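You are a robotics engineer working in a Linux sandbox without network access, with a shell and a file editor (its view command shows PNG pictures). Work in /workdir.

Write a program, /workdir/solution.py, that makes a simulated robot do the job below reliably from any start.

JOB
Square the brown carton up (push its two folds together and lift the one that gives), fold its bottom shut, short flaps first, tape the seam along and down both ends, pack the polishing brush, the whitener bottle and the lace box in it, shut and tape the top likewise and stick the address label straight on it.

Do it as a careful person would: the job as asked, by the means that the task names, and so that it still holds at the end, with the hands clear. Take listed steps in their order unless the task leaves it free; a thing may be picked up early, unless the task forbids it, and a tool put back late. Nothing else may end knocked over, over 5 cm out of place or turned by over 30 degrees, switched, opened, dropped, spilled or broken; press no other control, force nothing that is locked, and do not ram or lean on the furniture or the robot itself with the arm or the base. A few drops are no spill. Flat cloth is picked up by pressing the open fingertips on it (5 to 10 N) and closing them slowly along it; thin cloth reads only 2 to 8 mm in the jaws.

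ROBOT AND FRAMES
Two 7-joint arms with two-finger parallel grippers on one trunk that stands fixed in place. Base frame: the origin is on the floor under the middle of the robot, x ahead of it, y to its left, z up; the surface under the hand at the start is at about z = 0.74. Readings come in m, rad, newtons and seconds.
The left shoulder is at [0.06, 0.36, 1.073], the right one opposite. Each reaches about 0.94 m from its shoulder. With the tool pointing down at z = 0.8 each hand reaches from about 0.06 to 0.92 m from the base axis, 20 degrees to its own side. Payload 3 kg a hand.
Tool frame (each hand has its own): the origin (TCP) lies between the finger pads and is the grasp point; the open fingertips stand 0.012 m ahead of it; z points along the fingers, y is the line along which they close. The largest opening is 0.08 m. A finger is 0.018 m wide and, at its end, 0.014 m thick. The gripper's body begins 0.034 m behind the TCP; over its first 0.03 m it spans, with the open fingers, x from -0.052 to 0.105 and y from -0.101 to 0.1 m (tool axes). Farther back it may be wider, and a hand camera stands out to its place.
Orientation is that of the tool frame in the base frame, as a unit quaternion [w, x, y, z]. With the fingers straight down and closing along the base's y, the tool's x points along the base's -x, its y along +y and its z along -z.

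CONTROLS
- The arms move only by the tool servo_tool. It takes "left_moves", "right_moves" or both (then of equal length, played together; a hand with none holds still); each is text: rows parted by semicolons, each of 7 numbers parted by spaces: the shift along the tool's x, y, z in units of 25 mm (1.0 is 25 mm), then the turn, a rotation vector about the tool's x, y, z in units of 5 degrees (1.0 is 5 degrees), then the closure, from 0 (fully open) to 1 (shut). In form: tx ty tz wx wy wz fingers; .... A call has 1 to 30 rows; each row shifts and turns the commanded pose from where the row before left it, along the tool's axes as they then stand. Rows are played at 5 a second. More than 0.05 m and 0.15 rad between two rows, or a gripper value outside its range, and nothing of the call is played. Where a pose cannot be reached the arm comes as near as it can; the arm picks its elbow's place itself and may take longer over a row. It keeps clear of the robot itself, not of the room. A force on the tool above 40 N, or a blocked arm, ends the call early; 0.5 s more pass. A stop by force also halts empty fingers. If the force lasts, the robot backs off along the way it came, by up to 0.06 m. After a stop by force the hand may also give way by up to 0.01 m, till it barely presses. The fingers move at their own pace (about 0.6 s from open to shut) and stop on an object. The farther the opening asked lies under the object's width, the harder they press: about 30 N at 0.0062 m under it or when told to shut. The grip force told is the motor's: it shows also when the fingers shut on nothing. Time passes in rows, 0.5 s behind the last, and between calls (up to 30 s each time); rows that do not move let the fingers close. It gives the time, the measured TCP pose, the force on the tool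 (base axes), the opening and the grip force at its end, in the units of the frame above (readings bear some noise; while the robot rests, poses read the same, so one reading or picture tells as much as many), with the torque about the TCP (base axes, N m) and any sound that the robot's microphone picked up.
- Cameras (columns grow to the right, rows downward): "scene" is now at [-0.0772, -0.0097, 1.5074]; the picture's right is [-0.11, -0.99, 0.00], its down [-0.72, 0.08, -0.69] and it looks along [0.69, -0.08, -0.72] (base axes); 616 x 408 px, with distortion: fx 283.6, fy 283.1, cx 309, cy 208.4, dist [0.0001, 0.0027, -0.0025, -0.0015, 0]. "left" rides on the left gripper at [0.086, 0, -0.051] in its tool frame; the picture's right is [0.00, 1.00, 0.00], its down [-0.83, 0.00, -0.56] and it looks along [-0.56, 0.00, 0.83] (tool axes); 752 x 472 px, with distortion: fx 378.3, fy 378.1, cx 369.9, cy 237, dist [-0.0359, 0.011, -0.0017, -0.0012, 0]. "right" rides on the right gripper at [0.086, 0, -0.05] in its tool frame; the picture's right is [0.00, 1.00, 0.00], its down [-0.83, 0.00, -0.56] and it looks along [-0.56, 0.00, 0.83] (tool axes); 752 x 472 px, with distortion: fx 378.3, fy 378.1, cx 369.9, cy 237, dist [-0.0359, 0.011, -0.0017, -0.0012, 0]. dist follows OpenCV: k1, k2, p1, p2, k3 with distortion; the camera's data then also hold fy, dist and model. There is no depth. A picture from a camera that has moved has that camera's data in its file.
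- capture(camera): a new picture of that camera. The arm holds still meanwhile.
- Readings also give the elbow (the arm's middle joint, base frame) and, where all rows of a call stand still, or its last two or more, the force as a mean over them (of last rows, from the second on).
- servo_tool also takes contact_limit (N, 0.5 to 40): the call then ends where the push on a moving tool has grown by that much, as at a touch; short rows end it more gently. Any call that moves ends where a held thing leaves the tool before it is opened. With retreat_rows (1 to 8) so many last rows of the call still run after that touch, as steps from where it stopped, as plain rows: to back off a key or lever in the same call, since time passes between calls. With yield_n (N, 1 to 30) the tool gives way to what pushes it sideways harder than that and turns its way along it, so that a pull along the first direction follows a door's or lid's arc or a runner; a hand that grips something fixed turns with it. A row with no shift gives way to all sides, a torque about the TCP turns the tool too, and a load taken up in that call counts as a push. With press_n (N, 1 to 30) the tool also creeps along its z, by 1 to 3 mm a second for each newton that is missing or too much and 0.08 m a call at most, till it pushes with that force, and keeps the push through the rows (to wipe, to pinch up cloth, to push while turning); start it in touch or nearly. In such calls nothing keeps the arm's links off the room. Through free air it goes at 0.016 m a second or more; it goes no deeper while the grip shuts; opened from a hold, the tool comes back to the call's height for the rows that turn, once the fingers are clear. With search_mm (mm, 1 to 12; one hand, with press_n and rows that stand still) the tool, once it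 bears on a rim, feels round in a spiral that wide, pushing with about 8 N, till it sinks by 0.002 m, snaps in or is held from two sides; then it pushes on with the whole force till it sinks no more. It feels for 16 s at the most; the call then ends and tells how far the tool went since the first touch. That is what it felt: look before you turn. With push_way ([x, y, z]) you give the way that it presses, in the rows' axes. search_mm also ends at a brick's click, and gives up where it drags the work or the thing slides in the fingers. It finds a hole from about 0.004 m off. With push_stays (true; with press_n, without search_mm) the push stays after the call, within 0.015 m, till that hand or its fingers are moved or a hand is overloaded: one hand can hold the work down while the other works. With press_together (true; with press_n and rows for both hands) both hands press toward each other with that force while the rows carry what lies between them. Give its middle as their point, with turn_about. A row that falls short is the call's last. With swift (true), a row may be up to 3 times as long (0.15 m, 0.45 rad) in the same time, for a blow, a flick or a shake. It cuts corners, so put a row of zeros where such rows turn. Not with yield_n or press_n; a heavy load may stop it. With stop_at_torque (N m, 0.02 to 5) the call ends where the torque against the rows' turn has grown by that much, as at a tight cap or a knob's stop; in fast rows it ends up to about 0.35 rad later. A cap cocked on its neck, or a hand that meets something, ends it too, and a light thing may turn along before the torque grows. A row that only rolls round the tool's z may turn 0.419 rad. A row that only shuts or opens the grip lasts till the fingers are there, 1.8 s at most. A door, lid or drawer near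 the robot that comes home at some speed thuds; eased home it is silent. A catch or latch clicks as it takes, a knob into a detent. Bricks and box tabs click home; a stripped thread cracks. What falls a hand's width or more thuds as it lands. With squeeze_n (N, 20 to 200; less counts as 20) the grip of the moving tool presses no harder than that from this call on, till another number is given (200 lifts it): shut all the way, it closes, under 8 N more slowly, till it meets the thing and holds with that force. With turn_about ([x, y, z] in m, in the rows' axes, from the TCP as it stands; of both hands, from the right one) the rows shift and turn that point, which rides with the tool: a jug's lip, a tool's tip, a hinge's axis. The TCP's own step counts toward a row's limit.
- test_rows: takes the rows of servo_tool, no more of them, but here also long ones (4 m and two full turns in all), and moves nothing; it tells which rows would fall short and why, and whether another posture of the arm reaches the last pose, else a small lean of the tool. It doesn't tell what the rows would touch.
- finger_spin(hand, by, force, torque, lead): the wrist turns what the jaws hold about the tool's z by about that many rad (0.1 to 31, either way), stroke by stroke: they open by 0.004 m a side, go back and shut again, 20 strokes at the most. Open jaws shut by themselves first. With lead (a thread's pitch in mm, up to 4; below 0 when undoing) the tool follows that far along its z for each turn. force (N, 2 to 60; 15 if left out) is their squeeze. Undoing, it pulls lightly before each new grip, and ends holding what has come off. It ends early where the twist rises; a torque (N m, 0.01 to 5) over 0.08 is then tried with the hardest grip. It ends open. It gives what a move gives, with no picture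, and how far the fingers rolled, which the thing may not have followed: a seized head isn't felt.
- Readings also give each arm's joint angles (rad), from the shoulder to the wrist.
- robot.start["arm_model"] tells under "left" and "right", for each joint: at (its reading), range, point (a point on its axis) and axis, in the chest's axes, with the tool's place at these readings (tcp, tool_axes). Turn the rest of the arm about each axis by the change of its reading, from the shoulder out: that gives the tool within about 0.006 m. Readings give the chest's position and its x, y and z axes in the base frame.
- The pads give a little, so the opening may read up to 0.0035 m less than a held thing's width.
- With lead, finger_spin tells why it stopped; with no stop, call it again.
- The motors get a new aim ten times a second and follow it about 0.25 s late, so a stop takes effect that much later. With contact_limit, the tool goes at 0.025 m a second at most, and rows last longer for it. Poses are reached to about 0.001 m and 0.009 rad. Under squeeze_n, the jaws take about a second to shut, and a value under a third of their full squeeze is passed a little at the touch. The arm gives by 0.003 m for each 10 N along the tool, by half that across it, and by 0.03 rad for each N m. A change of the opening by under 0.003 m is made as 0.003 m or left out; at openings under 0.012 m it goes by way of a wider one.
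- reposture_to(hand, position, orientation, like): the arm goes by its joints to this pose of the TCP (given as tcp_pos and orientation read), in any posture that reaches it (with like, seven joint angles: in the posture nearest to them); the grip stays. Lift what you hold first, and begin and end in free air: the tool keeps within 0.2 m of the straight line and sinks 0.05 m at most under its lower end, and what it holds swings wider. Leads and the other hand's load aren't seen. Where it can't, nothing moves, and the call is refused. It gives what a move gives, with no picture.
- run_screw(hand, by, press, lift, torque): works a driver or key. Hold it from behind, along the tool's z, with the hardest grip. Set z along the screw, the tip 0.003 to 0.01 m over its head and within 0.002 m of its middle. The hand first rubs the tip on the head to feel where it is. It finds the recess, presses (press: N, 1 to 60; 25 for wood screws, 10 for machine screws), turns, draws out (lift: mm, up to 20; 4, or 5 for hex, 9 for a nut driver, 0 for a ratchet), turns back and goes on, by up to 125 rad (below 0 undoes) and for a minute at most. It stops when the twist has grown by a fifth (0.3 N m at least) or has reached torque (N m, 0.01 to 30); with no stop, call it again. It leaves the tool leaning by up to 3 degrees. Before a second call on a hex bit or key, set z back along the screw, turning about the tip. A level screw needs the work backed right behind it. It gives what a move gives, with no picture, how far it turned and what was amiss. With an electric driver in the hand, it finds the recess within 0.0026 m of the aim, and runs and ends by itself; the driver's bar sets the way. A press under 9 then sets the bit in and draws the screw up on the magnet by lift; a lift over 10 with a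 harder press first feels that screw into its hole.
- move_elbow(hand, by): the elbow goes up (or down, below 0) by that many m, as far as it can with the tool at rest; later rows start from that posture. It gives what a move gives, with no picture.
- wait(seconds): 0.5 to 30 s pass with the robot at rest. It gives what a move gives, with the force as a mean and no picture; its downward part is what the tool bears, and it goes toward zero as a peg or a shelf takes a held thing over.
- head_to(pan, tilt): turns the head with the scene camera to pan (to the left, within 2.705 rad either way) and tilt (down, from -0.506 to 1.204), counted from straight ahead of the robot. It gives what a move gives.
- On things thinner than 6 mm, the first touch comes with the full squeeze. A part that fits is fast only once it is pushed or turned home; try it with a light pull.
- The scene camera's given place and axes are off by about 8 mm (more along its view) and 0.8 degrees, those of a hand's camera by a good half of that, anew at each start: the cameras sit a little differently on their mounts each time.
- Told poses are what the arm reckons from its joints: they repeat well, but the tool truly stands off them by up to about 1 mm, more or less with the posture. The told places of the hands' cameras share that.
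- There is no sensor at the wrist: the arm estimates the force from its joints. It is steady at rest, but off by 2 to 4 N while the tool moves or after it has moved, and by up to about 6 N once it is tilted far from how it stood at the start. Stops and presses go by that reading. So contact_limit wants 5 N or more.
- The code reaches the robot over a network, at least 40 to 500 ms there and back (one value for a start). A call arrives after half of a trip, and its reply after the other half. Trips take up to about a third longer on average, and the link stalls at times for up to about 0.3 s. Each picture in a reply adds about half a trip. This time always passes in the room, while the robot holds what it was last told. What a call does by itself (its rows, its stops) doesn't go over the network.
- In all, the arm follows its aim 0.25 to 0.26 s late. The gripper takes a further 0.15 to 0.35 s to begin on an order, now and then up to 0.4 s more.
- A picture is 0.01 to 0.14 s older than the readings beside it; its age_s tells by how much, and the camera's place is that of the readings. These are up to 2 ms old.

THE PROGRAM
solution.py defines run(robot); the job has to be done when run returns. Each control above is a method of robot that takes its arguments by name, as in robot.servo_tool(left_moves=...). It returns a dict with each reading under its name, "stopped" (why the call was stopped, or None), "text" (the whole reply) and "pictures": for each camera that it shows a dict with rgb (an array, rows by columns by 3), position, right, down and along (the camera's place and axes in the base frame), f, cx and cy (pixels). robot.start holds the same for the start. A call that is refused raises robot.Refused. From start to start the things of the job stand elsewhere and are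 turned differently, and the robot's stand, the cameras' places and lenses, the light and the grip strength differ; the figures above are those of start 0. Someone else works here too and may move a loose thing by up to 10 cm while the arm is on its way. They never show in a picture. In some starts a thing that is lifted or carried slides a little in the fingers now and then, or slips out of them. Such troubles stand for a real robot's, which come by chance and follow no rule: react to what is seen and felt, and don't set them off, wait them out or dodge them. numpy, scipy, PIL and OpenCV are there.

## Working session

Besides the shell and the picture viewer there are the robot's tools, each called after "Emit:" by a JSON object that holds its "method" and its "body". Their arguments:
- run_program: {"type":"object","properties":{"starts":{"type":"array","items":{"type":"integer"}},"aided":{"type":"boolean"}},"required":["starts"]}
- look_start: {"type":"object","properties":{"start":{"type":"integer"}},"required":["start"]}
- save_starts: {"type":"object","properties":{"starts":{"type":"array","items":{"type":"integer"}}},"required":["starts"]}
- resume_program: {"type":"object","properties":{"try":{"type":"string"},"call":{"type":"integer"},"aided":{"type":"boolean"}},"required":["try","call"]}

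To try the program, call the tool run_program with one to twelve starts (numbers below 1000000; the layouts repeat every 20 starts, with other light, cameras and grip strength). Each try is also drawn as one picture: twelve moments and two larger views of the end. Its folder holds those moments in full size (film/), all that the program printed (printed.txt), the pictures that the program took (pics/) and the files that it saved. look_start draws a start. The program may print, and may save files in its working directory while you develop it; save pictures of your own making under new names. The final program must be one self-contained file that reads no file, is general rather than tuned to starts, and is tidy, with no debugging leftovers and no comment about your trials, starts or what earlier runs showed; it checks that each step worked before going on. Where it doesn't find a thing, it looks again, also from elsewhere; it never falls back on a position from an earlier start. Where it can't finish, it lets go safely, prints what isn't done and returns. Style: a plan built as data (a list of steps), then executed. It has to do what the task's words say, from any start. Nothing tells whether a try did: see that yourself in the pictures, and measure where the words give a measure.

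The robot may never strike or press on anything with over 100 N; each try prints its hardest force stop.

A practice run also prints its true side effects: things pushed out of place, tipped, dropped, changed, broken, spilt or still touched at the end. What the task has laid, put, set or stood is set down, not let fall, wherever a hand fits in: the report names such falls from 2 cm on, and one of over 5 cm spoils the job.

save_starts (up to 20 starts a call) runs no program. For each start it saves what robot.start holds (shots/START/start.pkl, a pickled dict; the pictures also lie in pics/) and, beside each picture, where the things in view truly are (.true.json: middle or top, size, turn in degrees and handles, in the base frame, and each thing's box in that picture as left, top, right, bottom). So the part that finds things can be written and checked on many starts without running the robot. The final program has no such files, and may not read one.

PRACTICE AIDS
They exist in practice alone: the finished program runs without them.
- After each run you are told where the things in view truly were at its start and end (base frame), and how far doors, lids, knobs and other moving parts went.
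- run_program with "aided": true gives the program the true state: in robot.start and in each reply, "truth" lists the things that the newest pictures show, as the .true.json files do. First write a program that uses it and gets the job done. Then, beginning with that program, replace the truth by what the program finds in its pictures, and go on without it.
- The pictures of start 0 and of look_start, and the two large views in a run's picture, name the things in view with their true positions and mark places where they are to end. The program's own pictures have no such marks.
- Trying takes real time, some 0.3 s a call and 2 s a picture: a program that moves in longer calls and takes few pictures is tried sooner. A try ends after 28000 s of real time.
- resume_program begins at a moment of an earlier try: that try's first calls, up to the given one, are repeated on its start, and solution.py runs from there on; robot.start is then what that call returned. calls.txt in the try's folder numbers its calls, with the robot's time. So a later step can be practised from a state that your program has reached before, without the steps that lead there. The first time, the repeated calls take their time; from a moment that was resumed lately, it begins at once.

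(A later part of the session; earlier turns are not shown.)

```bash
cd /workdir && cat parts/74_shut.py
```

```text
MAKESHIFT = 0.26


def folding_plan(bench, carton, ways, each):
    return bench.choose(for_both(ways, carton), [carton.body()], each=each // 3, close=[carton.block()])


def fold_short_flaps(bench):
    hands, carton = bench.hands, bench.carton
    if max(carton.flaps[::2]) > FOLDED:
        return
    tracks = bench.begin(folding_plan(bench, carton, short_flap_ways, THOROUGH))
    bench.expect(*(carton._replace(flaps=(carton.flaps[0], a, carton.flaps[2], b)) for a in (98, 78) for b in (98, 78)))
    hands.play(tracks, 1, 2, step=0.025)
    hands.play(tracks, 2, 7, step=0.01)
    hands.play(tracks, 7, 9, step=0.004)
    hands.wait(8)
    if max(hands.pose(hand).p[2] - hands.aim[hand].p[2] for hand in HANDS) > 0.005:
        raise Trouble("something is in the way of a short flap")
    hands.play(tracks, 9, step=0.025)
    if min(bench.locate().flaps[1::2]) < 80:
        raise Trouble("the short flaps do not stay down")


def fold_long_flaps(bench):
    hands, carton = bench.hands, bench.carton
    if min(carton.flaps[::2]) > FOLDED:
        return
    tracks = bench.begin(folding_plan(bench, carton, long_flap_ways, THOROUGH))
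    bench.expect(*(carton._replace(flaps=(angle, 90, angle, 90)) for angle in (48, 38, 58, 25)))
    hands.play(tracks, 1, 3, step=0.02)
    hands.play(tracks, 3, 8, step=0.008)
    hands.wait(5)
    hands.play(tracks, 8, step=0.02)
    if min(bench.locate().flaps[::2]) <= FOLDED:
        raise Trouble("the long flaps do not stay folded")


def tape_plan(bench, carton, each, to_beat=0):
    """The merit, the gun's way, and the other hand's ways to hold the carton ahead of the gun and behind it."""
    shut, blocks = carton._replace(flaps=SHUT), bench.blocks(GUN)
    pickings = bench.pickings(GUN, "right", carton)
    guns = [choice for grip in GRIPS[GUN] if any(picking.way.note is grip for picking in pickings)
            for choice in bench.planner.rate("right", tape_ways(shut, grip), blocks, [shut.block()], load_of(GUN, grip), each)]
    holds, best = {}, (to_beat, None)
    for gun in varied(sorted(guns, key=lambda choice: -choice.merit), 8):
        way, (centres, radii) = gun.way.side, gun.balls
        rated = [(gun.merit, gun)]
        for phase, ways in ((slice(HANDOVER + 1), holding_ways), (slice(RESUME, None), steadying_ways)):
            if min(merit for merit, _ in rated) > best[0]:
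                if (way, ways) not in holds:
                    holds[way, ways] = bench.planner.rate("left", ways(shut, way), blocks, [shut.block()], each=each // 8 + 1)
                rated.append(beside(holds[way, ways], centres[phase], radii))
        merits, choices = zip(*rated)
        if min(merits) > best[0]:
            best = min(merits), choices
    return best if best[1] else (0, None)


def shutting_merit(bench, carton, to_beat, each):
    """A place that suits the taping as well as the folding saves a move in between."""
    merit = tape_plan(bench, carton, each, to_beat)[0]
    if min(carton.flaps[::2]) <= FOLDED:
        merit = max(merit, MAKESHIFT)
        for ways in (short_flap_ways, long_flap_ways):
            if merit > to_beat:
                merit = min(merit, folding_plan(bench, carton, ways, each)[0])
    return merit


def work_places(bench):
    """Free places for the standing carton, those first that mostly suit both arms: ahead, aslant and wholly on the table."""
    places = [bench.carton._replace(x=bench.edge + x, y=y, yaw=bench.carton.yaw + wrap(yaw - bench.carton.yaw, 180), shear=90)
              for x in np.arange(0.105, 0.32, 0.025) for y in np.arange(-0.4, 0.05, 0.04) for yaw in range(0, 180, 10)]
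    places.sort(key=lambda c: math.hypot(c.x - 0.5, c.y + 0.18) + 0.003 * abs(wrap(c.yaw - 25, 180))
                + 0.15 * (c.overhang(bench.edge) > 0.01))
    return (c for c in places if c.overhang(bench.edge) < 0.04 and c.room(bench.blocks()) > 0.02)


def carrying_plan(bench, place, each):
    """The carton is drawn by its short flaps while they stand, by one alone once it cannot shear, else by two corners."""
    carton = bench.carton
    steps = 2 + round(math.dist(carton[1:3], place[1:3]) / 0.06 + abs(place.yaw - carton.yaw) / 20)
    path = [carton, *glide(carton, place, steps)]
    if min(c.room(bench.blocks()) for c in path[1:]) < 0.012:
        return 0, None
    if max(carton.flaps) > 15:
        return bench.choose(for_both(caging_ways, path), each=each)
    ways = for_both(pinching_ways, path)
    if carton.stance == UPRIGHT:
        return bench.choose_either(ways["left"], bulk=[carton.body()], each=each)
    return bench.choose(ways, bulk=[carton.body()], each=each)


def make_room(merit_of, wanted, bench):
    """Brings the standing carton to where the arms can do the coming work on it."""
    def rate(each, place, to_beat):
        merit = merit_of(bench, place, to_beat, each)
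        return min(merit, 2 * carrying_plan(bench, place, each // 5)[0]) if merit > to_beat else 0

    for attempt, enough in enumerate((wanted, min(wanted, 0.3), 0.2, 0.1, 0.1)):
        here = merit_of(bench, bench.carton, 0, THOROUGH)
        if here > enough:
            return
        merit, place = best_of(work_places(bench), partial(rate, min(20 + 20 * attempt, THOROUGH)))
        if merit > 1.2 * here:
            carry(bench, carrying_plan(bench, place, THOROUGH), place)
        elif here > 0.1:
            return
        elif attempt and not give_way(bench):
            break
    raise Trouble("there is no place to work on the carton")


def press_down(bench, choice, depth):
    """The left hand comes down on the carton's top while the right one stays where it is."""
    hands = bench.hands
    hands.grip({"left": choice.way.poses[0].gap})
    hover, near, *down = bench.take_up((choice.merit, {"left": choice}), busy="right")["left"]
    hands.move("left", near, step=0.02)
    hands.move("left", *down, shifted(down[-1], -depth * Z), step=0.005, hold=1)
    if not 0.0015 - depth < hands.pose("left").p[2] - down[-1].p[2] < 0.006:
        raise Trouble("the left hand does not rest on shut flaps")
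    return hover


def roll_on_wall(hands, poses, grip, inward):
    """Leads the roller against a wall till the wrist feels the push or the gun gives in the fingers, then along the wall."""
    lever = cross(poses[0].R @ grip.axes.T @ (ROLLER - grip.point), -inward)
    hands.move("right", shifted(poses[0], -0.021 * inward), step=0.004, hold=1)
    free, gap = hands.torque("right"), hands.gap("right")
    for depth in np.arange(-0.015, 0.013, 0.002):
        hands.move("right", shifted(poses[0], depth * inward), step=0.003, hold=1)
        if (hands.torque("right") - free) @ lever > WALL_PUSH * lever @ lever or hands.gap("right") > gap + 0.0005:
            break
    hands.move("right", *(shifted(pose, (depth + 0.001) * inward) for pose in poses[1:]), step=0.005, hold=1)


def made_up_for(tracks, grip, offset):
    """The tracks for a gun whose roller sits off its place in the hand, by an offset in the gun's axes."""
    return {"right": [shifted(pose, -pose.R @ grip.axes.T @ offset) for pose in tracks["right"]]}


def tape_seam(bench):
    """The gun droops sideways in weak fingers. After a miss it is led a little to one side or the other."""
    hands, carton = bench.hands, bench.carton
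    if carton.shut and tape_is_whole(bench):
        return
    merit, choices = tape_plan(bench, carton, THOROUGH)
    if not choices:
        raise Trouble("the tape gun cannot be led over the carton")
    gun, ahead, behind = choices
    grip, travel = gun.way.note, gun.way.side * carton.along
    take(bench, "right", GUN, [c for c in bench.pickings(GUN, "right", carton) if c.way.note is grip], FIRM)
    droop = np.interp(hands.squeeze("right"), (18, 27), (0.012, 0)) + (0, -0.006, 0.006)[bench.tape_misses % 3]
    tracks = made_up_for(bench.take_up((merit, {"right": gun})), grip, -droop * Z)
    bench.recheck()
    hover = press_down(bench, ahead, 0.01)
    bench.expect(carton._replace(shear=90, flaps=SHUT))
    hands.play(tracks, 1, 2, step=0.02)
    roll_on_wall(hands, tracks["right"][2:4], grip, travel)
    tracks = made_up_for(tracks, grip, (hands.feel_down("right", tracks["right"][4], 0.016, 0.02) - TOP_GIVE) * X)
    hands.play(tracks, 4, HANDOVER + 1, step=0.008, swing=0.05)
    hands.move("left", hover, step=0.02)
    hands.park(bench.everything(), busy="right")
    hands.play(tracks, HANDOVER + 1, RESUME + 1, step=0.008, swing=0.05)
    hover = press_down(bench, behind, 0.013)
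    hands.play(tracks, RESUME + 1, -5, step=0.008, swing=0.05)
    roll_on_wall(hands, tracks["right"][-5:-2], grip, -travel)
    hands.play(tracks, -2, step=0.02)
    hands.move("left", hover, step=0.02)
    put_back(bench, "right")
    if not (bench.locate().shut and tape_is_whole(bench)):
        bench.tape_misses += 1
        raise Trouble("the tape does not hold the seam")


def tape_is_whole(bench):
    """Looks with a hand's camera whether each half of the seam and its end are redder than the card on both sides."""
    carton = bench.carton
    for way in (1, -1):
        rated = bench.choose_either(inspecting_ways(carton, way), bulk=[carton.block()])
        view = bench.view(*bench.take_up(rated))
        seam = [carton.at(way * along, 0, CARD) for along in np.arange(0, 0.115, 0.01)]
        wall = [carton.at(way * (LENGTH / 2 + CARD), 0, -down) for down in np.arange(0.01, 0.045, 0.008)]
        points = np.array(seam + wall)[:, None] + np.outer((0, -0.05, 0.05), carton.across)
        redness = view.sample(view.redness, view.project(points))
        if (view.shows(points).all(1) & (redness @ (1, -0.5, -0.5) < 0.06)).any():
            return False
    return True


def return_gun(bench):
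    """Brings the tape gun back to where it lay before it slipped."""
    if GUN in bench.homes and np.linalg.norm((posed(ROLLER, bench.things[GUN]) - posed(ROLLER, bench.homes[GUN]))) > 0.02:
        take(bench, "right", GUN, bench.pickings(GUN, "right", bench.carton), FIRM)
        put_back(bench, "right")


def turning_plan(bench, carton, each):
    """The merit and the choices for rolling the carton over between the hands, where it stands."""
    best = (0, None)
    for wall, hand in itertools.product(range(4), HANDS):
        out = heading(carton.yaw + 90 * wall)
        thick, radius = (WIDTH, 0.17) if wall % 2 else (LENGTH, 0.145)
        swept = upright_block(carton.middle, bearing(out), thick, 2 * radius, 0.99 - radius, 0.99 + radius)
        if out[1] * (1 if hand == "left" else -1) > -0.3 and clearance(points_of(swept), 0.0, bench.blocks()) > 0.005:
            ways = {hand: rolling_ways(carton, out), OTHER[hand]: backing_ways(carton, -out)}
            best = max(best, bench.choose(ways, bulk=[carton.block(), swept], each=each), key=lambda rated: rated[0])
    return best


def turning_merit(bench, carton, to_beat, each):
    return 1 if carton.stance == UPRIGHT else turning_plan(bench, carton, each // 2)[0]


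def turn_over(bench):
    hands, carton = bench.hands, bench.carton
    if carton.stance == UPRIGHT:
        return
    tracks = bench.begin(turning_plan(bench, carton, THOROUGH))
    lengthwise = abs((tracks["left"][1].p - tracks["right"][1].p) @ carton.along) > WIDTH
    bench.expect(Carton(UPRIGHT, carton.x, carton.y, carton.yaw + 180 * lengthwise))
    hands.play(tracks, 1, 2, step=0.02)
    hands.play(tracks, 2, 3, step=0.004, hold=2)
    hands.play(tracks, 3, 5, step=0.015, hold=1)
    hands.play(tracks, 5, 11, swing=0.11)
    hands.play(tracks, 11, 12, step=0.02)
    hands.play(tracks, 12, 13, step=0.004, hold=1)
    hands.play(tracks, 13, 14, step=0.005)
    hands.play(tracks, 14, step=0.02)
    if bench.locate().stance != UPRIGHT:
        raise Trouble("the carton was not turned over")
```

```bash
cd /workdir && cat parts/50_ways.py
```

```text
# ---------------------------------------------------------------- ways to set the carton up

def shut_tips(point, normal, R):
    """The pose in which the shut fingertips touch a surface at a point."""
    own = np.abs(normal @ R)
    return placed(point + normal * (0.009 * own[0] + 0.014 * own[1]), R, TIP * Z, 0.0)


def with_hover(poses, height, gap=None):
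    """The poses, begun and ended from above."""
    return [shifted(poses[0], height * Z, gap), *poses, shifted(poses[-1], height * Z, gap)]


def glide(first, last, steps):
    """Cartons evenly spaced from after the first up to the last."""
    return [first.with_numbers(first.numbers() + (last.numbers() - first.numbers()) * k / steps)
            for k in range(1, steps + 1)]


def dragging_ways(path, hand=None):
    """Fingertips press on the flat carton and draw it along: each hand's near its own end, or one hand's in the middle."""
    end = {"left": -1, "right": 1, None: 0}[hand]
    ways = []
    for yaw, inward, nearer in itertools.product(range(0, 360, 45), (0, 0.05), (0, 0.07)):
        poses = [placed(c.middle + (0.14 * end - inward * (end or 1)) * c.along - nearer * c.across
                        + (TABLE + 0.008 + 0.002 * end) * Z, tool_axes(-Z, heading(c.yaw + yaw)), TIP * Z, 0.0 if end else OPEN)
                 for c in path]
        ways.append(Way(with_hover(poses, 0.08), cost=2 * math.hypot(inward, nearer)))
    return ways


def opening_ways(carton, hand):
    """The fingertips' edges push the two folds together; the right one follows its fold up and back."""
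    outward, lean = (-carton.along, 6) if hand == "left" else (carton.along, 8)
    R = tool_axes(leaning(outward, lean), -carton.along)
    poses = []
    for k, shear in enumerate((2, 2, 5, 8, 14, 21, 30, 40, 50, 60, 70, 80, 89, 75, 60, 45, 35, 25, 25)):
        squeeze = np.interp(k, (0, 1, 3, 6, 17, 18), (-0.012, 0.007, 0.0055, 0.001, 0.001, -0.011))
        fold = np.interp(shear, (2, 90), (0, 0.02)) - (LENGTH + WIDTH) / 2
        if hand == "left":
            stop = max(CARD * sin(shear), (CARD - 0.0612 * cos(shear)) / sin(shear) + 0.0368)
            along, up = fold - stop + squeeze, np.interp(k, (6, 9), (0.003, 0.006))
        else:
            along, up = fold + LENGTH + WIDTH * cos(shear) - squeeze, 0.003 + WIDTH * sin(shear)
        edge = vec(-0.009 if hand == "left" else 0.009, 0, TIP)
        poses.append(placed(carton.middle + along * carton.along + (TABLE + up) * Z, R, edge, 0.0))
    return [Way(with_hover(poses, 0.11))]


def standing_ways(carton, goal):
    """One finger hooks under the upper layer's near flap; the hand tips the tube up, pinches it, lifts it and sets it down."""
    span = HEIGHT + 2 * FLAP
    pivot = carton.middle + carton.across * span / 2 + TABLE * Z
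    lip = -carton.across * span + (CARD + WIDTH * sin(carton.shear)) * Z
    drag = goal.at(0, WIDTH * sin(goal.shear) / 2, FLAP) - (pivot + turn(-carton.along, 90) @ lip)
    ways = []
    for camera, pitch, skew, along in itertools.product((1, -1), (40, 50), (-15, 0, 30), (0, 0.05)):
        def hold(angle, gap, by=0.0 * Z):
            R = tool_axes(leaning(-carton.across, 90 - max(angle, pitch)), -camera * carton.along) @ turn(Y, skew)
            point = pivot + turn(-carton.along, angle) @ lip + along * carton.along + by
            return placed(point, R, vec(0, -camera * gap / 2, -0.016 + 0.0002 * abs(skew)), gap)

        poses = [hold(0, 0.05, by) for by in (0.1 * Z - 0.05 * carton.across, -0.01 * Z - 0.035 * carton.across, -0.01 * Z)]
        poses += [hold(angle, 0.05) for angle in (0, 10, 20, 28, 35)]
        poses += [hold(35, gap) for gap in (0.04, 0.03, 0.02, 0.01, 0)]
        poses += [hold(35 + 55 * k, 0, k * (drag + 0.025 * Z)) for k in np.linspace(0, 1, 7)[1:]]
        poses += [hold(90, 0, drag)]
        poses += [poses[-1]._replace(gap=0.04), shifted(poses[-1], 0.08 * Z, 0.04)]
        ways.append(Way(poses, cost=0.01 * (pitch - 40) + 0.003 * abs(skew) + 2 * along))
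    return ways


def pinching_ways(path, hand):
    """The hand pinches a short flap of the standing carton and goes along with it through a path."""
    lifts = [0] + [0.003] * (len(path) - 2) + [0]
    off_corner = np.interp(path[0].shear, (20, 50), (0.045, 0))
    ways = []
    for end, camera, (lean, height) in itertools.product((1, -1), (1, -1), ((0, 0.06), (16, 0.071))):
        poses = []
        for carton, lift in zip(path, lifts):
            run = heading(carton.yaw + carton.shear)
            point = carton.at(end * LENGTH / 2, 0, height + lift) + end * (cross(run, Z) * CARD / 2 - run * off_corner)
            poses.append(Pose(point, tool_axes(leaning(-camera * run, lean), camera * run), 0.0))
        poses = [poses[0]._replace(gap=0.04), *poses, poses[-1]._replace(gap=0.04)]
        ways.append(Way(with_hover(poses, 0.07), end if hand == "left" else -end, 0.015 * lean))
    return ways


def caging_ways(path, hand):
    """The open fingers straddle a corner of a carton whose flaps are folded, and go along with it through a path."""
    ways = []
    for (end, side), (lean, camera) in itertools.product(itertools.product((1, -1), repeat=2), ((0, 1), (20, 1), (0, -1))):
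        poses = []
        for carton, off in ((path[0], 0.016), *((carton, -0.002) for carton in path), (path[-1], 0.016)):
            out = unit(end * carton.along + side * carton.across)
            point = carton.at(end * (LENGTH / 2 + CARD), side * (WIDTH / 2 + CARD), -0.02) + (off - 0.035) * out
            poses.append(placed(point, tool_axes(leaning(out, lean), camera * out), vec(-0.009 * camera, 0, TIP), 0.07))
        poses[-1] = poses[-1]._replace(gap=OPEN)
        if camera > 0 or path[0].shut:
            ways.append(Way(with_hover(poses, 0.08), (end + 2 * side) * (1 if hand == "left" else -1)))
    return ways


# ---------------------------------------------------------------- ways to pick things up

Grip = namedtuple("Grip", "point axes width")
ROLLER, ROLLER_RADIUS = vec(0.142, -0.0495, TABLE + 0.03), 0.012
GRIPS = {
    BOX: [Grip(vec(0.006 * camera, 0, TABLE + 0.021), tool_axes(-Z, camera * X), 0.048) for camera in (1, -1)],
    BRUSH: [Grip(vec(-0.014 * camera, 0, TABLE + 0.029), tool_axes(-Z, camera * X), 0.042) for camera in (1, -1)],
    BOTTLE: [Grip((TABLE + 0.068) * Z, tool_axes(leaning(heading(a), 20), heading(a)), 0.028) for a in range(0, 360, 30)],
    FALLEN: [Grip(FALLEN_CAP + x * X, tool_axes(leaning(X, lean), camera * X), width)
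             for x, lean, camera, width in ((0.002, 42, -1, 0.028), (0.002, 18, 1, 0.028), (-0.034, 0, 1, 0.04), (-0.034, 0, -1, 0.04))],
    GUN: [Grip(vec(x, -0.017, ROLLER[2]), tool_axes(leaning(-X, tilt), camera * X), 0.022)
          for x, tilt, camera in ((-0.034, 25, 1), (-0.032, 14, -1))],
}
SLIDES = {BOX: (0, 180, 30, 150, 210, 330, 60, 120, 240, 300, 90, 270), BRUSH: (0, 180, 20, 160, 200, 340), BOTTLE: ()}
BULKS = {
    BOX: [(x, 0, 0.015, 0.03) for x in (-0.02, 0.02)],
    BRUSH: [(x, 0, 0.019, 0.03) for x in (-0.04, 0, 0.04)],
    BOTTLE: [(0, 0, 0.025, 0.03)],
    FALLEN: [(-0.012, 0, 0.021, 0.03)],
    GUN: [*((0.036 + 0.028 * cos(a), 0.01 + 0.028 * sin(a), 0.03, 0.031) for a in range(0, 360, 60)),
          *((*ROLLER[:2], z, 0.013) for z in (0.015, 0.045)), (0.105, -0.028, 0.03, 0.026),
          *((x, -0.017, 0.03, 0.018) for x in (-0.08, -0.11, -0.138))],
}


def load_of(name, grip):
    """Balls that cover a thing, in the axes of the tool that holds it."""
    balls = np.array(BULKS[name])
    return (balls[:, :3] + TABLE * Z - grip.point) @ grip.axes, balls[:, 3]


def stood_up(grip):
    """A grip on the fallen bottle, as a grip on the standing one."""
    tip = turn(Y, -90)
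    return Grip(tip @ (grip.point - FALLEN_CAP) + (TABLE + 0.0635) * Z, tip @ grip.axes, grip.width)


def fetching_ways(pose, grips):
    """The hand comes down on a thing that stands at a pose."""
    holds = [Pose(posed(grip.point, pose), turn(Z, pose[2]) @ grip.axes, min(grip.width + 0.036, 0.072)) for grip in grips]
    return [Way([shifted(hold, 0.11 * Z), hold], note=grip) for hold, grip in zip(holds, grips)]


def gazing_ways(target, slant):
    """The hand's camera looks down on a point of the table."""
    return [Way([placed(vec(*target[:2], TABLE) - 0.42 * leaning(heading(a), slant),
                        tool_axes(leaning(heading(a), slant - 28), heading(a)), CAMERA, OPEN)]) for a in FULL_TURN]


def sliding_ways(top, by):
    """The shut fingers press on a thing's top and slide it along."""
    return [Way(with_hover([placed(point, tool_axes(-Z, heading(yaw)), TIP * Z, 0.0) for point in (top, top + by)], 0.08))
            for yaw in FULL_TURN]


def tipping_ways(pose):
    """The fingers take the top of the tape roll, lean the gun over towards its plate and slide off."""
    pivot, ways = vec(0.03, 0.03, TABLE), []
    for camera, angle in itertools.product((1, -1), (45, 33)):
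        leans = [turn(X, -angle * k) for k in (0, 0, 0.5, 1, 1)]
        poses = [Pose(posed(pivot + R @ vec(0, -0.03, 0.096), pose), turn(Z, pose[2]) @ R @ tool_axes(-Z, camera * X), gap)
                 for R, gap in zip(leans, (OPEN, 0, 0, 0, OPEN))]
        ways.append(Way(with_hover(poses + [shifted(poses[-1], -0.035 * poses[-1].R[:, 2])], 0.08), cost=0.02 * (45 - angle)))
    return ways


def towing_ways(pose, by):
    """The fingers take the end of the gun's handle and draw it over the table."""
    ways = []
    for tilt, camera in ((0, 1), (0, -1), (25, 1), (48, 1)):
        poses = [Pose(posed(vec(-0.135, -0.017, ROLLER[2]), pose + k * by),
                      turn(Z, pose[2] + k * by[2]) @ tool_axes(leaning(-X, tilt), camera * X), gap)
                 for k, gap in ((0, 0.06), (0, 0), (0.5, 0), (1, 0), (1, 0.06))]
        ways.append(Way(with_hover(poses, 0.09)))
    return ways


# ---------------------------------------------------------------- ways to shut and tape it

HANDOVER, RESUME = 6, 9
TOP_GIVE, WALL_PUSH = 0.006, 6.5


def short_flap_ways(carton, hand):
    """The open hand's inner finger folds a short flap in and down, then creases it against its wall."""
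    line = [(-0.025, 0.125), (-0.025, 0.065), (-0.01, 0.065), (0.015, 0.055), (0.03, 0.04), (0.04, 0.02), (0.042, 0),
            (0.042, -0.038), (0.026, -0.038), (0.042, -0.038), (0.042, 0.02), (0.03, 0.125)]
    ways = []
    for end in (1, -1):
        out = end * carton.along
        for side in (1, -1):
            R = tool_axes(-Z, side * carton.across * cos(20) + out * sin(20))
            inner = vec(0, -0.047 * np.sign(R[:, 1] @ out), TIP)
            poses = [placed(carton.at(end * (LENGTH / 2 - d), 0, z - 0.003), R, inner, OPEN) for d, z in line]
            ways.append(Way(poses, end if hand == "left" else -end))
    return ways


def long_flap_ways(carton, hand):
    """The shut fingers push a long flap over from outside, press it and lift off."""
    line = [(0, 0.125, 0.03), (0, 0.066, 0.03), (0, 0.066, 0.004), (15, 0.066, 0), (35, 0.06, 0), (60, 0.052, 0),
            (78, 0.045, 0), (92, 0.042, 0), (50, 0.052, 0.004), (25, 0.08, 0.02), (0, 0.125, 0.03)]
    ways = []
    for side in (1, -1):
        out = side * carton.across
        holds = [(tool_axes(leaning(out, lean), turn(Z, yaw) @ out), 0.004 * abs(lean - 20) + 0.003 * abs(yaw))
                 for lean in (0, 15, 30, 45) for yaw in (-30, 0, 30)]
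        for end in (1, -1):
            for skew in (0, 30, 60):
                towards = end * carton.along * cos(skew) + out * sin(skew)
                holds.append((tool_axes(leaning(towards, 24), towards), 0.15))
        for R, cost in holds:
            poses = []
            for angle, radius, off in line:
                normal = out * cos(angle) + Z * sin(angle)
                point = carton.at(0, side * WIDTH / 2, 0) + radius * (Z * cos(angle) - out * sin(angle))
                poses.append(shut_tips(point + normal * (CARD + off), normal, R))
            ways.append(Way(poses, side if hand == "left" else -side, cost))
    return ways


def tape_ways(carton, grip):
    """The gun's roller runs up one end wall, along the seam and down the other end wall, clearing the corners."""
    end, r = LENGTH / 2 + CARD, ROLLER_RADIUS
    wall, top = end + r - 0.012, r - TOP_GIVE
    ways = []
    for way in (1, -1):
        travel = way * carton.along
        for first, last, cost in ((-10, 66, 0), (3, 62, 0.1)):
            line = [(-end - 0.05, 0.04, first), (-end - 0.03, -0.058, first), (-wall, -0.058, first),
                    (-wall, r + 0.012, first), (-end + 0.008, top, first / 2), (-end + 0.004, top, first / 2),
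                    (-0.06, top, 8), (-0.02, top, 16), (0.02, top, 24), (0.06, top - 0.001, 33),
                    (end - 0.003, top - 0.001, 48), (end + 0.028, r, 50), (end + 0.028, -0.014, last),
                    (wall, -0.014, last), (wall, 0, last), (wall, -0.056, last),
                    (end + 0.035, -0.055, last), (end + 0.07, 0.06, 35)]
            poses = []
            for along, up, lean in line:
                x, y = leaning(travel, lean), leaning(travel, 90 + lean)
                axes = np.column_stack([x, y, cross(x, y)])
                roller = carton.at(way * along, 0, CARD + up)
                poses.append(Pose(roller + axes @ (grip.point - ROLLER), axes @ grip.axes, 0.0))
            ways.append(Way(poses, way, cost, grip))
    return ways


def holding_ways(carton, way):
    """At the seam's far end each fingertip takes a long flap down, closing in as the flap does."""
    ways = []
    for yaw, lean, camera in itertools.product((0, 12, -12, 24, -24), (0, 25, 45), (1, -1)):
        towards = way * heading(carton.yaw + yaw)
        R = tool_axes(leaning(towards, lean), camera * towards)
        ways.append(Way([placed(carton.at(way * (0.1 - 0.04 * abs(sin(yaw))), 0, up), R,
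                                vec(camera * 0.009 * bool(lean), 0, TIP), gap)
                         for up, gap in ((0.09, OPEN), (0.052, OPEN), (0.025, 0.063), (CARD, 0.058))], cost=0.005 * abs(yaw)))
    return ways


def steadying_ways(carton, way):
    """The shut fingers press on the top, behind the gun or beside its track."""
    ways = []
    for along, across in ((-0.05, 0), (-0.1, 0), (-0.1, 0.06), (-0.1, -0.06), (-0.04, 0.06), (0.03, -0.072)):
        for azimuth, (lean, camera) in itertools.product(range(0, 360, 45), ((20, 0), (20, 90), (45, 180))):
            R = tool_axes(leaning(heading(azimuth), lean), heading(azimuth + camera))
            pose = shut_tips(carton.at(way * along, way * across, CARD), Z, R)
            ways.append(Way([shifted(pose, up * Z) for up in (0.05, 0.015, 0)], cost=abs(along) + 5 * abs(across)))
    return ways


def inspecting_ways(carton, way):
    """The hand's camera looks at one end of the seam and the wall below it."""
    ways = []
    for yaw, slant, camera in itertools.product((0, 25, -25), (48, 36, 24), (1, -1)):
        out = way * heading(carton.yaw + yaw)
        eye = carton.at(way * 0.09, 0, 0) - 0.28 * leaning(out, slant)
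        pose = placed(eye, tool_axes(leaning(out, slant - 30 * camera), camera * out), CAMERA, OPEN)
        ways.append(Way([pose], cost=0.004 * abs(yaw) + 0.015 * (48 - slant)))
    return ways


def turning_line(carton, out):
    """Points on the axis that the carton is rolled about, beside one wall, with the roll that goes with each."""
    half = np.abs(carton.frame()[1].T @ out) @ (LENGTH / 2, WIDTH / 2, 0) + CARD
    before, after, clamp = RIM[BOTTOM_UP] - 0.072, TABLE + 0.075, -0.005
    line = [(0.035, before + 0.12, 0), (0.016, before, 0), (clamp, before, 0), (clamp, before + 0.03, 0)]
    line += [(clamp, 0.99, roll) for roll in range(0, 181, 30)]
    line += [(clamp, after + 0.02, 180), (clamp, after - 0.001, 180), (0.016, after, 180), (0.04, after + 0.1, 180)]
    return [(carton.middle + (half + off) * out + z * Z, roll) for off, z, roll in line]


def rolling_ways(carton, out):
    """The spread fingertips lie nearly flat on a wall, where alone they have a hold, and roll the carton over."""
    ways = []
    for sense, level in itertools.product((1, -1), (30, 90, 150)):
        poses = []
        for point, roll in turning_line(carton, out):
            lean = np.interp(roll, (level - 30, level + 30), (11, -11))
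            R = turn(out, sense * roll) @ tool_axes(leaning(out, 90 - lean), -Z)
            poses.append(placed(point + 0.009 * abs(sin(lean)) * out, R, TIP * Z, 0.05))
        ways.append(Way(poses))
    return ways


def backing_ways(carton, out):
    """The edge of the shut fingertips is the pivot on the opposite wall."""
    ways = []
    for (lean, camera), swivel in itertools.product(((42, -1), (26, -1), (26, 1)), (0, 35, -35, 65, -65)):
        R = turn(out, swivel) @ tool_axes(leaning(out, 90 - lean), camera * Z)
        ways.append(Way([placed(point - 0.006 * Z, R, vec(0.009 * camera, 0, TIP), 0.0)
                         for point, _ in turning_line(carton, out)], cost=0.002 * abs(swivel)))
    return ways


# ---------------------------------------------------------------- ways to pack it

ENTRY = [(0, 0.012, 0.259, 10, 0), (0, 0.012, 0.142, 10, 0), (0, 0.028, 0.138, 10, 0), (0.006, 0.027, 0.104, 5, 5)]
STOWAGE = {
    BOX: (-1, -1, [*ENTRY, (0.028, 0.0265, 0.064, 0, 18), (0.028, 0.0265, 0.047, 0, 18), (0.02, 0.0265, 0.04, 0, 11),
                   (0.02, 0.0265, 0.0315, 0, 11)]),
    BRUSH: (1, 1, [*ENTRY, (0.033, 0.0265, 0.064, 0, 18), (0.033, 0.0265, 0.049, 0, 18), (0.021, 0.0265, 0.043, 0, 11),
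                   (0.021, 0.0265, 0.036, 0, 11)]),
    BOTTLE: (-1, 1, [(0, 0.052, 0.294, -20, 0), (0, 0.052, 0.159, -20, 0), (0, 0.041, 0.149, -20, 0),
                     (0.022, 0.042, 0.124, -20, 7), (0.023, 0.045, 0.088, -20, 7), (0.018, 0.045, 0.083, -20, 0),
                     (0.018, 0.045, 0.073, -20, 0)]),
}


def stowing_ways(carton, name):
    """The hand barely fits the carton, so first one side of it and then the other passes the flaps' edges.

    The things end close together in the middle, where the short flaps do not sweep.
    """
    end, side, line = STOWAGE[name]
    poses = []
    for along, across, height, pitch, roll in line:
        R = turn(-end * carton.across, roll) @ tool_axes(leaning(side * carton.across, pitch), -side * carton.across)
        poses.append(Pose(carton.at(end * along, side * across, TABLE + height - RIM[UPRIGHT]), R, 0.0))
    return [Way(poses + [shifted(poses[-1], up * Z, GRIPS[name][0].width + 0.016) for up in (0.04, 0.19)])]


# ---------------------------------------------------------------- ways to label it

LABEL_LENGTH, LABEL_TAB, LABEL_ACROSS = 0.114, 0.03, -0.041
LABEL_LOAD = (np.array([(x, 0, z) for x in (-0.02, 0.02) for z in (0.04, 0.09)]), np.full(4, 0.025))


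def by_the_tab(root, ahead, pitch, camera, gap):
    """The pose in which the fingers have the label's tab between them, with the tab's root at a point."""
    return placed(root, tool_axes(leaning(-ahead, 90 - pitch), camera * cross(Z, ahead)), (TIP + 0.016) * Z, gap)


def peeling_ways(pose, camera):
    """The fingers take the tab that overhangs the feeder and draw it up and forward."""
    ahead = heading(pose[2])
    root = posed(vec(LABEL_TAB - LABEL_LENGTH / 2, 0, TABLE + 0.075), pose)
    line = [(-0.04, 0.08, 0.04), (-0.035, -0.006, 0.04), (0, -0.006, 0.04), (0, 0, 0.02), (0, 0, 0), (0.036, 0.073, 0),
            (0.036, 0.16, 0)]
    return [Way([by_the_tab(root + far * ahead + up * Z, ahead, 42, camera, gap) for far, up, gap in line])]


def laying_ways(carton, camera):
    """The hanging label's far end goes down first and the rest bends after it; then the fingers slide off the tab."""
    ways = []
    for way in (1, -1):
        ahead, end = way * carton.along, carton.at(way * LABEL_LENGTH / 2, LABEL_ACROSS, CARD + 0.002)
        line = [(40, 49, 0.06), (40, 49, 0.002), (43, 40, 0), (47, 30, 0), (52, 20, 0), *3 * [(58, 11, 0)]]
        poses = [by_the_tab(end + up * Z - (LABEL_LENGTH - LABEL_TAB) * leaning(-ahead, 90 - slope), ahead, pitch, camera, 0.0)
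                 for pitch, slope, up in line]
        poses += [shifted(poses[-1], up * Z - back * poses[-1].R[:, 2], 0.012)
                  for up, back in ((0, 0), (0.002, 0.025), (0.06, 0.04), (0.06, 0.04))]
        ways.append(Way(poses, way))
    return ways


def pinning_ways(carton):
    """The other hand's shut fingers hold the label's far end down meanwhile, as its glue clings to the fingers too."""
    line = 6 * [(0.125, 0.06)] + [(0.036, 0.018)] + 4 * [(0.036, -0.004)] + [(0.05, 0.07)]
    ways = []
    for way, yaw, (lean, camera) in itertools.product((1, -1), range(-90, 91, 45), ((15, 0), (35, 0), (45, 180), (35, 90), (35, -90))):
        out = way * heading(carton.yaw + yaw)
        R = tool_axes(leaning(out, lean), turn(Z, camera) @ out)
        ways.append(Way([shut_tips(carton.at(way * along, LABEL_ACROSS, CARD + up), Z, R) for along, up in line], way))
    return ways


def dabbing_ways(carton, pose):
    """The shut fingers press the label down along its middle and at its corners. A stroke would drag the carton."""
    spots = [(x, 0) for x in (0, -0.023, -0.046, 0.023, 0.046)] + [(x, y) for x in (0.046, -0.046) for y in (0.022, -0.022)]
    ways = []
    for yaw, lean in itertools.product(range(0, 360, 90), (0, 25)):
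        R = tool_axes(leaning(heading(pose[2] + yaw), lean), heading(pose[2] + yaw))
        poses = [shut_tips(posed(vec(x, y, RIM[carton.stance] + CARD), pose), Z, R) for x, y in spots]
        ways.append(Way(with_hover(poses, 0.07), cost=0.01 * lean))
    return ways
```

```bash
cd /workdir && cat parts/72_square.py parts/78_label.py parts/80_plan.py
```

```text
def best_of(candidates, rate, patience=250):
    """The best of the first candidates: the more have been rated, the less is enough. `rate` is told the merit to beat."""
    best = (0, None)
    for tried, candidate in enumerate(itertools.islice(candidates, 3 * patience)):
        best = max(best, (rate(candidate, best[0]), candidate), key=lambda rated: rated[0])
        if best[0] > np.interp(tried, (0, patience), (0.9, 0.25)):
            break
    return best


def slides(bench):
    """Free paths along which the flat carton can be slid, the shortest first."""
    carton, blocks = bench.carton, bench.blocks()
    outline = carton._replace(x=0, y=0, yaw=0).points()
    needed = min(0.012, carton.room(blocks) - 0.001)
    queue, met = [(0, (0, 0, 0), [])], {(0, 0, 0)}
    while queue:
        far, cell, path = heapq.heappop(queue)
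        here = carton.with_numbers(carton.numbers() + np.pad(vec(0.015, 0.015, 5) * cell, (0, 5)))
        room = clearance(posed(outline, here[1:4]), 0.0, blocks)
        if room < needed or here.x < min(bench.edge + 0.07, carton.x) or far > 0.35:
            continue
        if room > 0.012:
            yield path + [here]
        for step in itertools.product((-1, 0, 1), repeat=3):
            beyond = tuple(np.add(cell, step))
            if beyond not in met:
                met.add(beyond)
                heapq.heappush(queue, (far + 0.015 * np.linalg.norm(step), beyond, path + [here]))


def opened(flat):
    x, y, _ = flat.middle - 0.003 * flat.along
    return flat._replace(x=x, y=y, shear=25)


def reach_merit(bench, carton, each):
    """How well both hands reach the short flaps of the standing carton."""
    return bench.choose(for_both(pinching_ways, [carton, carton]), [carton.body()], each=each)[0]


def standing_plan(bench, carton, each, to_beat=0):
    """The merit, the choice and the goal for standing the lying carton up where both hands can reach it."""
    def standing(along, across):
        return Carton(BOTTOM_UP, *(carton.middle + along * carton.along + across * carton.across)[:2], carton.yaw, 28)

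    hooks = [way._replace(poses=way.poses[:9]) for way in standing_ways(carton, standing(0, 0))]
    best, hook = (0, None, None), bench.choose_either(hooks, each=each)[0]
    for along, across in sorted(itertools.product(np.arange(-0.1, 0.11, 0.05), repeat=2), key=np.linalg.norm):
        if hook <= to_beat or best[0] > min(0.8, 0.8 * hook):
            break
        goal, midway = standing(along, across), standing(along / 2, across / 2 + 0.04)
        if goal.room(bench.blocks()) > 0.02 and midway.room(bench.blocks()) > 0.01 and goal.overhang(bench.edge) < -0.01:
            reach = 1.2 * reach_merit(bench, standing(along, across + 0.02)._replace(shear=22), 2 * each)
            if reach > max(best[0], to_beat):
                merit, choices = bench.choose_either(standing_ways(carton, goal), each=each)
                best = max(best, (min(merit, reach), choices, goal), key=lambda plan: plan[0])
    return best


def opening_merit(bench, flat, to_beat=0):
    if min(flat.x - 0.1, flat.x - flat.along[0] * (LENGTH + WIDTH) / 2) < bench.edge:
        return 0
    merit = bench.choose(for_both(opening_ways, flat), each=6)[0]
    return min(merit, standing_plan(bench, opened(flat), 3, to_beat)[0]) if merit > to_beat else 0


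def dragging_plan(bench, path, each):
    """One hand can shift the flat carton, but it takes two to turn it."""
    rated = bench.choose(for_both(dragging_ways, path), each=each)
    if rated[0] < 0.3 and abs(path[-1].yaw - path[0].yaw) < 6:
        return bench.choose_either(dragging_ways(path), each=each)
    return rated


def slide_clear(bench):
    """Slides the flat carton to where the hands can open it and stand it up, moving goods aside where they hem it in."""
    hands = bench.hands

    def rate(path, to_beat):
        merit = opening_merit(bench, path[-1], to_beat)
        return min(merit, 2 * dragging_plan(bench, path, 3)[0]) if merit > to_beat else 0

    for attempt in range(7):
        carton = bench.carton
        if carton.stance != LYING or (standing_plan(bench, carton, 6)[0] > 0.1 if carton.shear > 15 else
                                      opening_merit(bench, carton) > 0.45):
            return
        merit, path = best_of(slides(bench), rate, 1000)
        if merit < 0.45 and attempt < 4 and give_way(bench):
            continue
        if not path:
            break
        if len(path) == 1:
            return
        tracks = bench.begin(dragging_plan(bench, path, 12))
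        bench.expect(path[-1], *path[1:-1:3], path[-1]._replace(shear=min(carton.shear, 8)))
        hands.alight({h: poses[1] for h, poses in tracks.items()})
        hands.play(tracks, 2, -1, step=0.012, swing=0.05, hold=1)
        hands.play(tracks, -1)
        bench.locate()
    raise Trouble("there is no room to open the carton")


def open_carton(bench):
    hands, flat = bench.hands, bench.carton
    if flat.shear > 15:
        return
    tracks = bench.begin(bench.choose(for_both(opening_ways, flat), each=THOROUGH))
    bench.expect(opened(flat), *(opened(flat)._replace(shear=shear) for shear in (10, 15, 20, 30, 36)))
    hands.alight({h: poses[1] for h, poses in tracks.items()})
    hands.play(tracks, 2, 3, step=0.004, hold=1)
    hands.play(tracks, 3, 7, step=0.005)
    hands.play(tracks, 7, 14, step=0.012, hold=8)
    hands.play(tracks, 14, -1, step=0.012)
    hands.play(tracks, -1)
    if bench.locate().shear < 15:
        raise Trouble("the carton did not open")


def stand_up(bench):
    hands, lying = bench.hands, bench.carton
    if lying.stance != LYING:
        return
    *rated, goal = standing_plan(bench, lying, THOROUGH // 3)
    tracks = bench.begin(rated)
    bench.expect(goal, *(goal._replace(shear=shear) for shear in (18, 24, 36, 42, 50)))
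    hands.play(tracks, 1, 4, step=0.02)
    hands.play(tracks, 4, 13, step=0.012, hold=3)
    check_pinch(hands, tracks)
    hands.play(tracks, 13, -3, step=0.015, hold=3)
    hands.play(tracks, -3, -2, step=0.004, hold=1)
    hands.play(tracks, -2, -1, hold=3)
    hands.play(tracks, -1)
    if bench.locate().stance == LYING:
        raise Trouble("the carton did not stand up")


def check_pinch(hands, tracks):
    for hand in tracks:
        if hands.aim[hand].gap == 0 and not 0.0012 < hands.gap(hand) < 0.007:
            raise Trouble(f"the {hand} hand missed the flap")


def carry(bench, rated, goal, hold_at=None):
    """Takes hold of the standing carton and draws it along the chosen ways."""
    hands = bench.hands
    tracks = bench.begin(rated)
    bench.expect(goal, *(glide(bench.carton, goal, 4)[:-1] if goal.taped else
                         (goal._replace(shear=goal.shear + more) for more in (-24, -16, -8, 8, 16))))
    if hands.play(tracks, 1, 2, step=0.005, contact_limit=20):
        raise Trouble("a hand came down on the carton")
    hands.play(tracks, 2, 3, step=0.005, hold=4)
    check_pinch(hands, tracks)
    if hold_at:
        hands.play(tracks, 3, 3 + hold_at, step=0.015, swing=0.1, hold=5)
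    hands.play(tracks, 3 + (hold_at or 0), -2, step=0.015, swing=0.1, hold=2)
    hands.play(tracks, -2, -1, hold=3)
    hands.play(tracks, -1)
    return bench.locate()


def places_near(bench, carton, reach, yaws):
    """Free places for the standing carton, the nearest first."""
    steps = np.arange(-reach, reach + 0.001, 0.025)
    places = [carton._replace(x=carton.x + x, y=carton.y + y, yaw=carton.yaw + yaw) for x in steps for y in steps for yaw in yaws]
    places.sort(key=lambda c: math.dist(c[1:3], carton[1:3]) + 0.001 * abs(c.yaw - carton.yaw))
    return (c for c in places if c.overhang(bench.edge) < -0.012 and c.room(bench.blocks()) > 0.02)


def draw_nearer(bench):
    """Where only one hand reaches the carton, that one draws it to where both do. Tells whether it did."""
    carton = bench.carton

    def plan(place, each):
        path = [carton, *glide(carton, place, 3)]
        if min(c.room(bench.blocks()) for c in path[1:]) < 0.012:
            return 0, None
        return bench.choose_either(pinching_ways(path, "left"), bulk=[carton.body()], each=each)

    def rate(place, to_beat):
        merit = reach_merit(bench, place, 6)
        return min(merit, plan(place, 6)[0]) if merit > to_beat else 0

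    place = reach_merit(bench, carton, THOROUGH) < 0.6 and best_of(places_near(bench, carton, 0.15, (0,)), rate)[1]
    return place and carry(bench, plan(place, THOROUGH), place)


def true_up(bench):
    """Shears the standing carton past the square by as much as it springs back."""
    spring = 45
    for _ in range(6):
        carton = bench.carton
        if abs(carton.shear - 90) < 2.5:
            return
        peak = 90 + math.copysign(spring, 90 - carton.shear)

        def plan(square, each):
            sheared = square._replace(shear=peak)
            path = [carton, *glide(carton, square, 5), *glide(square, sheared, 4), *glide(sheared, square, 4)]
            if min(c.room(bench.blocks()) for c in path[2:]) < 0.012 or max(c.overhang(bench.edge) for c in path) > 0.01:
                return 0, None
            return bench.choose(for_both(pinching_ways, path), bulk=[carton.body()], each=each)

        places = places_near(bench, carton._replace(shear=90), 0.1, (0, -15, 15, -30, 30))
        place = best_of(places, lambda place, to_beat: plan(place, 6)[0], 100)[1]
        if place:
            carry(bench, plan(place, THOROUGH), place, hold_at=9)
        elif not draw_nearer(bench) and not give_way(bench):
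            raise Trouble("there is no room to square the carton")
    raise Trouble("the carton does not stay square")


def laying_plan(bench, carton, hand, camera, each):
    ways = {hand: laying_ways(carton, camera), OTHER[hand]: pinning_ways(carton)}
    return bench.choose(ways, [carton.block()], each=each // 2, load=NO_LOAD)


def labelling_plan(bench, carton, each):
    """The merit, the hand, and the side of its camera with which the label can be both peeled off and laid on."""
    pose, best = bench.things[LABEL], (0, None, None)
    for hand, camera in itertools.product(HANDS, (1, -1)):
        merit = bench.choose({hand: peeling_ways(pose, camera)}, [*blocks_of(LABEL, pose), carton.block()], [LABEL], each)[0]
        if merit > best[0]:
            merit = min(merit, laying_plan(bench, carton, hand, camera, each)[0])
            best = max(best, (merit, hand, camera), key=lambda plan: plan[0])
    return best


def labelling_merit(bench, carton, to_beat, each):
    return labelling_plan(bench, carton, each)[0] if LABEL in bench.things else 1


def peel_label(bench):
    if LABEL not in bench.things:
        return
    hands, pose = bench.hands, bench.things[LABEL]
    _, hand, camera = labelling_plan(bench, bench.carton, THOROUGH)
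    if not hand:
        raise Trouble("no hand can bring the label to the carton")
    feeder = blocks_of(LABEL, pose)
    tracks = bench.begin(bench.choose({hand: peeling_ways(pose, camera)}, [*feeder, bench.carton.block()], [LABEL], THOROUGH))
    hands.play(tracks, 1, 2, step=0.015)
    hands.play(tracks, 2, 4, step=0.005, hold=1)
    hands.play(tracks, 4, 5, hold=5, squeeze_n=FIRM)
    if not 0.0001 < hands.gap(hand) < 0.002:
        raise Trouble(f"the {hand} hand missed the label's tab")
    hands.play(tracks, 5, 6, step=0.005)
    hands.play(tracks, 6, step=0.012, hold=1)
    if hands.gap(hand) < 0.0001:
        raise Trouble("the label slipped from the fingers")
    del bench.things[LABEL]
    bench.fixed += feeder
    bench.held[hand], hands.load[hand] = (LABEL, camera, pose), LABEL_LOAD


def lay_label(bench):
    hands = bench.hands
    for hand, (_, camera, _) in list(bench.held.items()):
        tracks = bench.begin(laying_plan(bench, bench.carton, hand, camera, 2 * THOROUGH))
        hands.play(tracks, 1, 2, step=0.008)
        hands.play(tracks, 2, 6, step=0.004)
        hands.play(tracks, 6, 7, step=0.02)
        hands.play(tracks, 7, 8, step=0.003, hold=2)
        hands.play(tracks, 8, 9, hold=3)
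        del bench.held[hand]
        hands.load[hand] = NO_LOAD
        hands.play(tracks, 9, 10, step=0.004, hold=2)
        hands.play(tracks, 10, step=0.015)
    label_on_top(bench)


def label_on_top(bench):
    """The pose of the label where it lies flat on the carton."""
    carton = bench.locate()
    view = bench.view()
    top = shape_of(view, [view.project(carton.ring(0.01, CARD))])
    up = RIM[carton.stance] + CARD - TABLE
    kind = Kind([prism(0, 0, LABEL_LENGTH, 0.076, up, up + 0.0005)], white, (carton.yaw,))
    for seen in sightings(view, kind, top & (view.arm_depth > 2)):
        if seen.match > 0.78:
            return seen.pose
    raise Trouble("the label does not lie flat on the carton")


def press_label(bench):
    hands, pose = bench.hands, label_on_top(bench)
    rated = bench.choose_either(dabbing_ways(bench.carton, pose), bulk=[bench.carton.block()], each=THOROUGH)
    (hand, poses), = bench.begin(rated).items()
    height = hands.feel_down(hand, poses[1], 0.008, 0.012)
    dabs = [shifted(dab, (height + up) * Z) for dab in poses[1:-1] for up in (0.008, -0.006, -0.006, -0.006, 0.008)]
    hands.move(hand, *dabs[1:], step=0.005)
    hands.move(hand, poses[-1], step=0.02)
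    if abs(wrap(label_on_top(bench)[2] - bench.carton.yaw, 180)) > 6:
        print("The label sits askew.")


# ---------------------------------------------------------------- the plan

ROOMY, WORKABLE, TRIES = 0.8, 0.2, 10

PLAN = [
    ("find the things", [survey]),
    ("square the carton up", [slide_clear, open_carton, stand_up, true_up]),
    ("fold the bottom shut", [partial(need, GUN), partial(make_room, shutting_merit, ROOMY), fold_short_flaps, fold_long_flaps]),
    ("tape the bottom", [partial(need, GUN), partial(make_room, shutting_merit, WORKABLE), tape_seam]),
    ("turn the carton over", [partial(make_room, turning_merit, ROOMY), turn_over]),
    ("pack the lace box", [partial(need, BOX), partial(make_room, packing_merit, ROOMY), partial(pack, BOX)]),
    ("pack the polishing brush", [partial(need, BRUSH), partial(make_room, packing_merit, WORKABLE), partial(pack, BRUSH)]),
    ("pack the whitener bottle", [partial(need, BOTTLE), partial(make_room, packing_merit, WORKABLE), partial(pack, BOTTLE)]),
    ("fold the top shut", [partial(make_room, shutting_merit, WORKABLE), fold_short_flaps, fold_long_flaps]),
    ("tape the top", [partial(need, GUN), partial(make_room, shutting_merit, WORKABLE), tape_seam]),
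    ("lay the label on", [partial(need, LABEL), partial(make_room, labelling_merit, 2 * WORKABLE), peel_label, lay_label]),
    ("press the label down", [press_label]),
    ("put the tape gun back", [partial(need, GUN), return_gun]),
]


def let_go(bench):
    """After a mishap: draws the hands back, sets down what they hold and looks at everything anew."""
    hands = bench.hands
    stopped_at = {hand: hands.pose(hand).p for hand in HANDS}
    hands.back_out(bench.held)
    hands.wait(1)
    bench.rated = {}
    for hand, (name, _, pose) in list(bench.held.items()):
        if hands.gap(hand) < (0.0001 if name == LABEL else 0.01):
            print(f"The {name} has slipped out of the {hand} hand.")
            del bench.held[hand]
            bench.lost[name], hands.load[hand] = stopped_at[hand], NO_LOAD
            if name == GUN:
                bench.homes.setdefault(name, pose)
        elif name != LABEL:
            put_back(bench, hand)
    if bench.carton:
        bench.locate()
        for name in list(bench.lost):
            find_again(bench, name)
    for name, set_right in 3 * [(FALLEN, stand_bottle_up), (ON_EDGE, lay_gun_flat), (GUN, tow_gun)]:
        if name in bench.things:
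            set_right(bench)


def carry_out(bench, text, acts):
    """Does one step of the plan, letting go and beginning it again after a mishap. Tells whether it is done."""
    bench.planner.shunned = {h: [] for h in HANDS}
    for attempt in range(TRIES + 1):
        try:
            if attempt:
                let_go(bench)
            if attempt < TRIES:
                for act in acts:
                    bench.hands.trail = []
                    act(bench)
                return True
        except (Trouble, bench.robot.Refused) as trouble:
            print(f"Trouble while trying to {text}: {trouble}")
    return False


def run(robot):
    bench = Bench(robot)
    for done, (text, acts) in enumerate(PLAN):
        if not carry_out(bench, text, acts):
            print("Not done: " + "; ".join(text for text, _ in PLAN[done:]))
            return
    print("The carton is packed, taped and labelled.")
```

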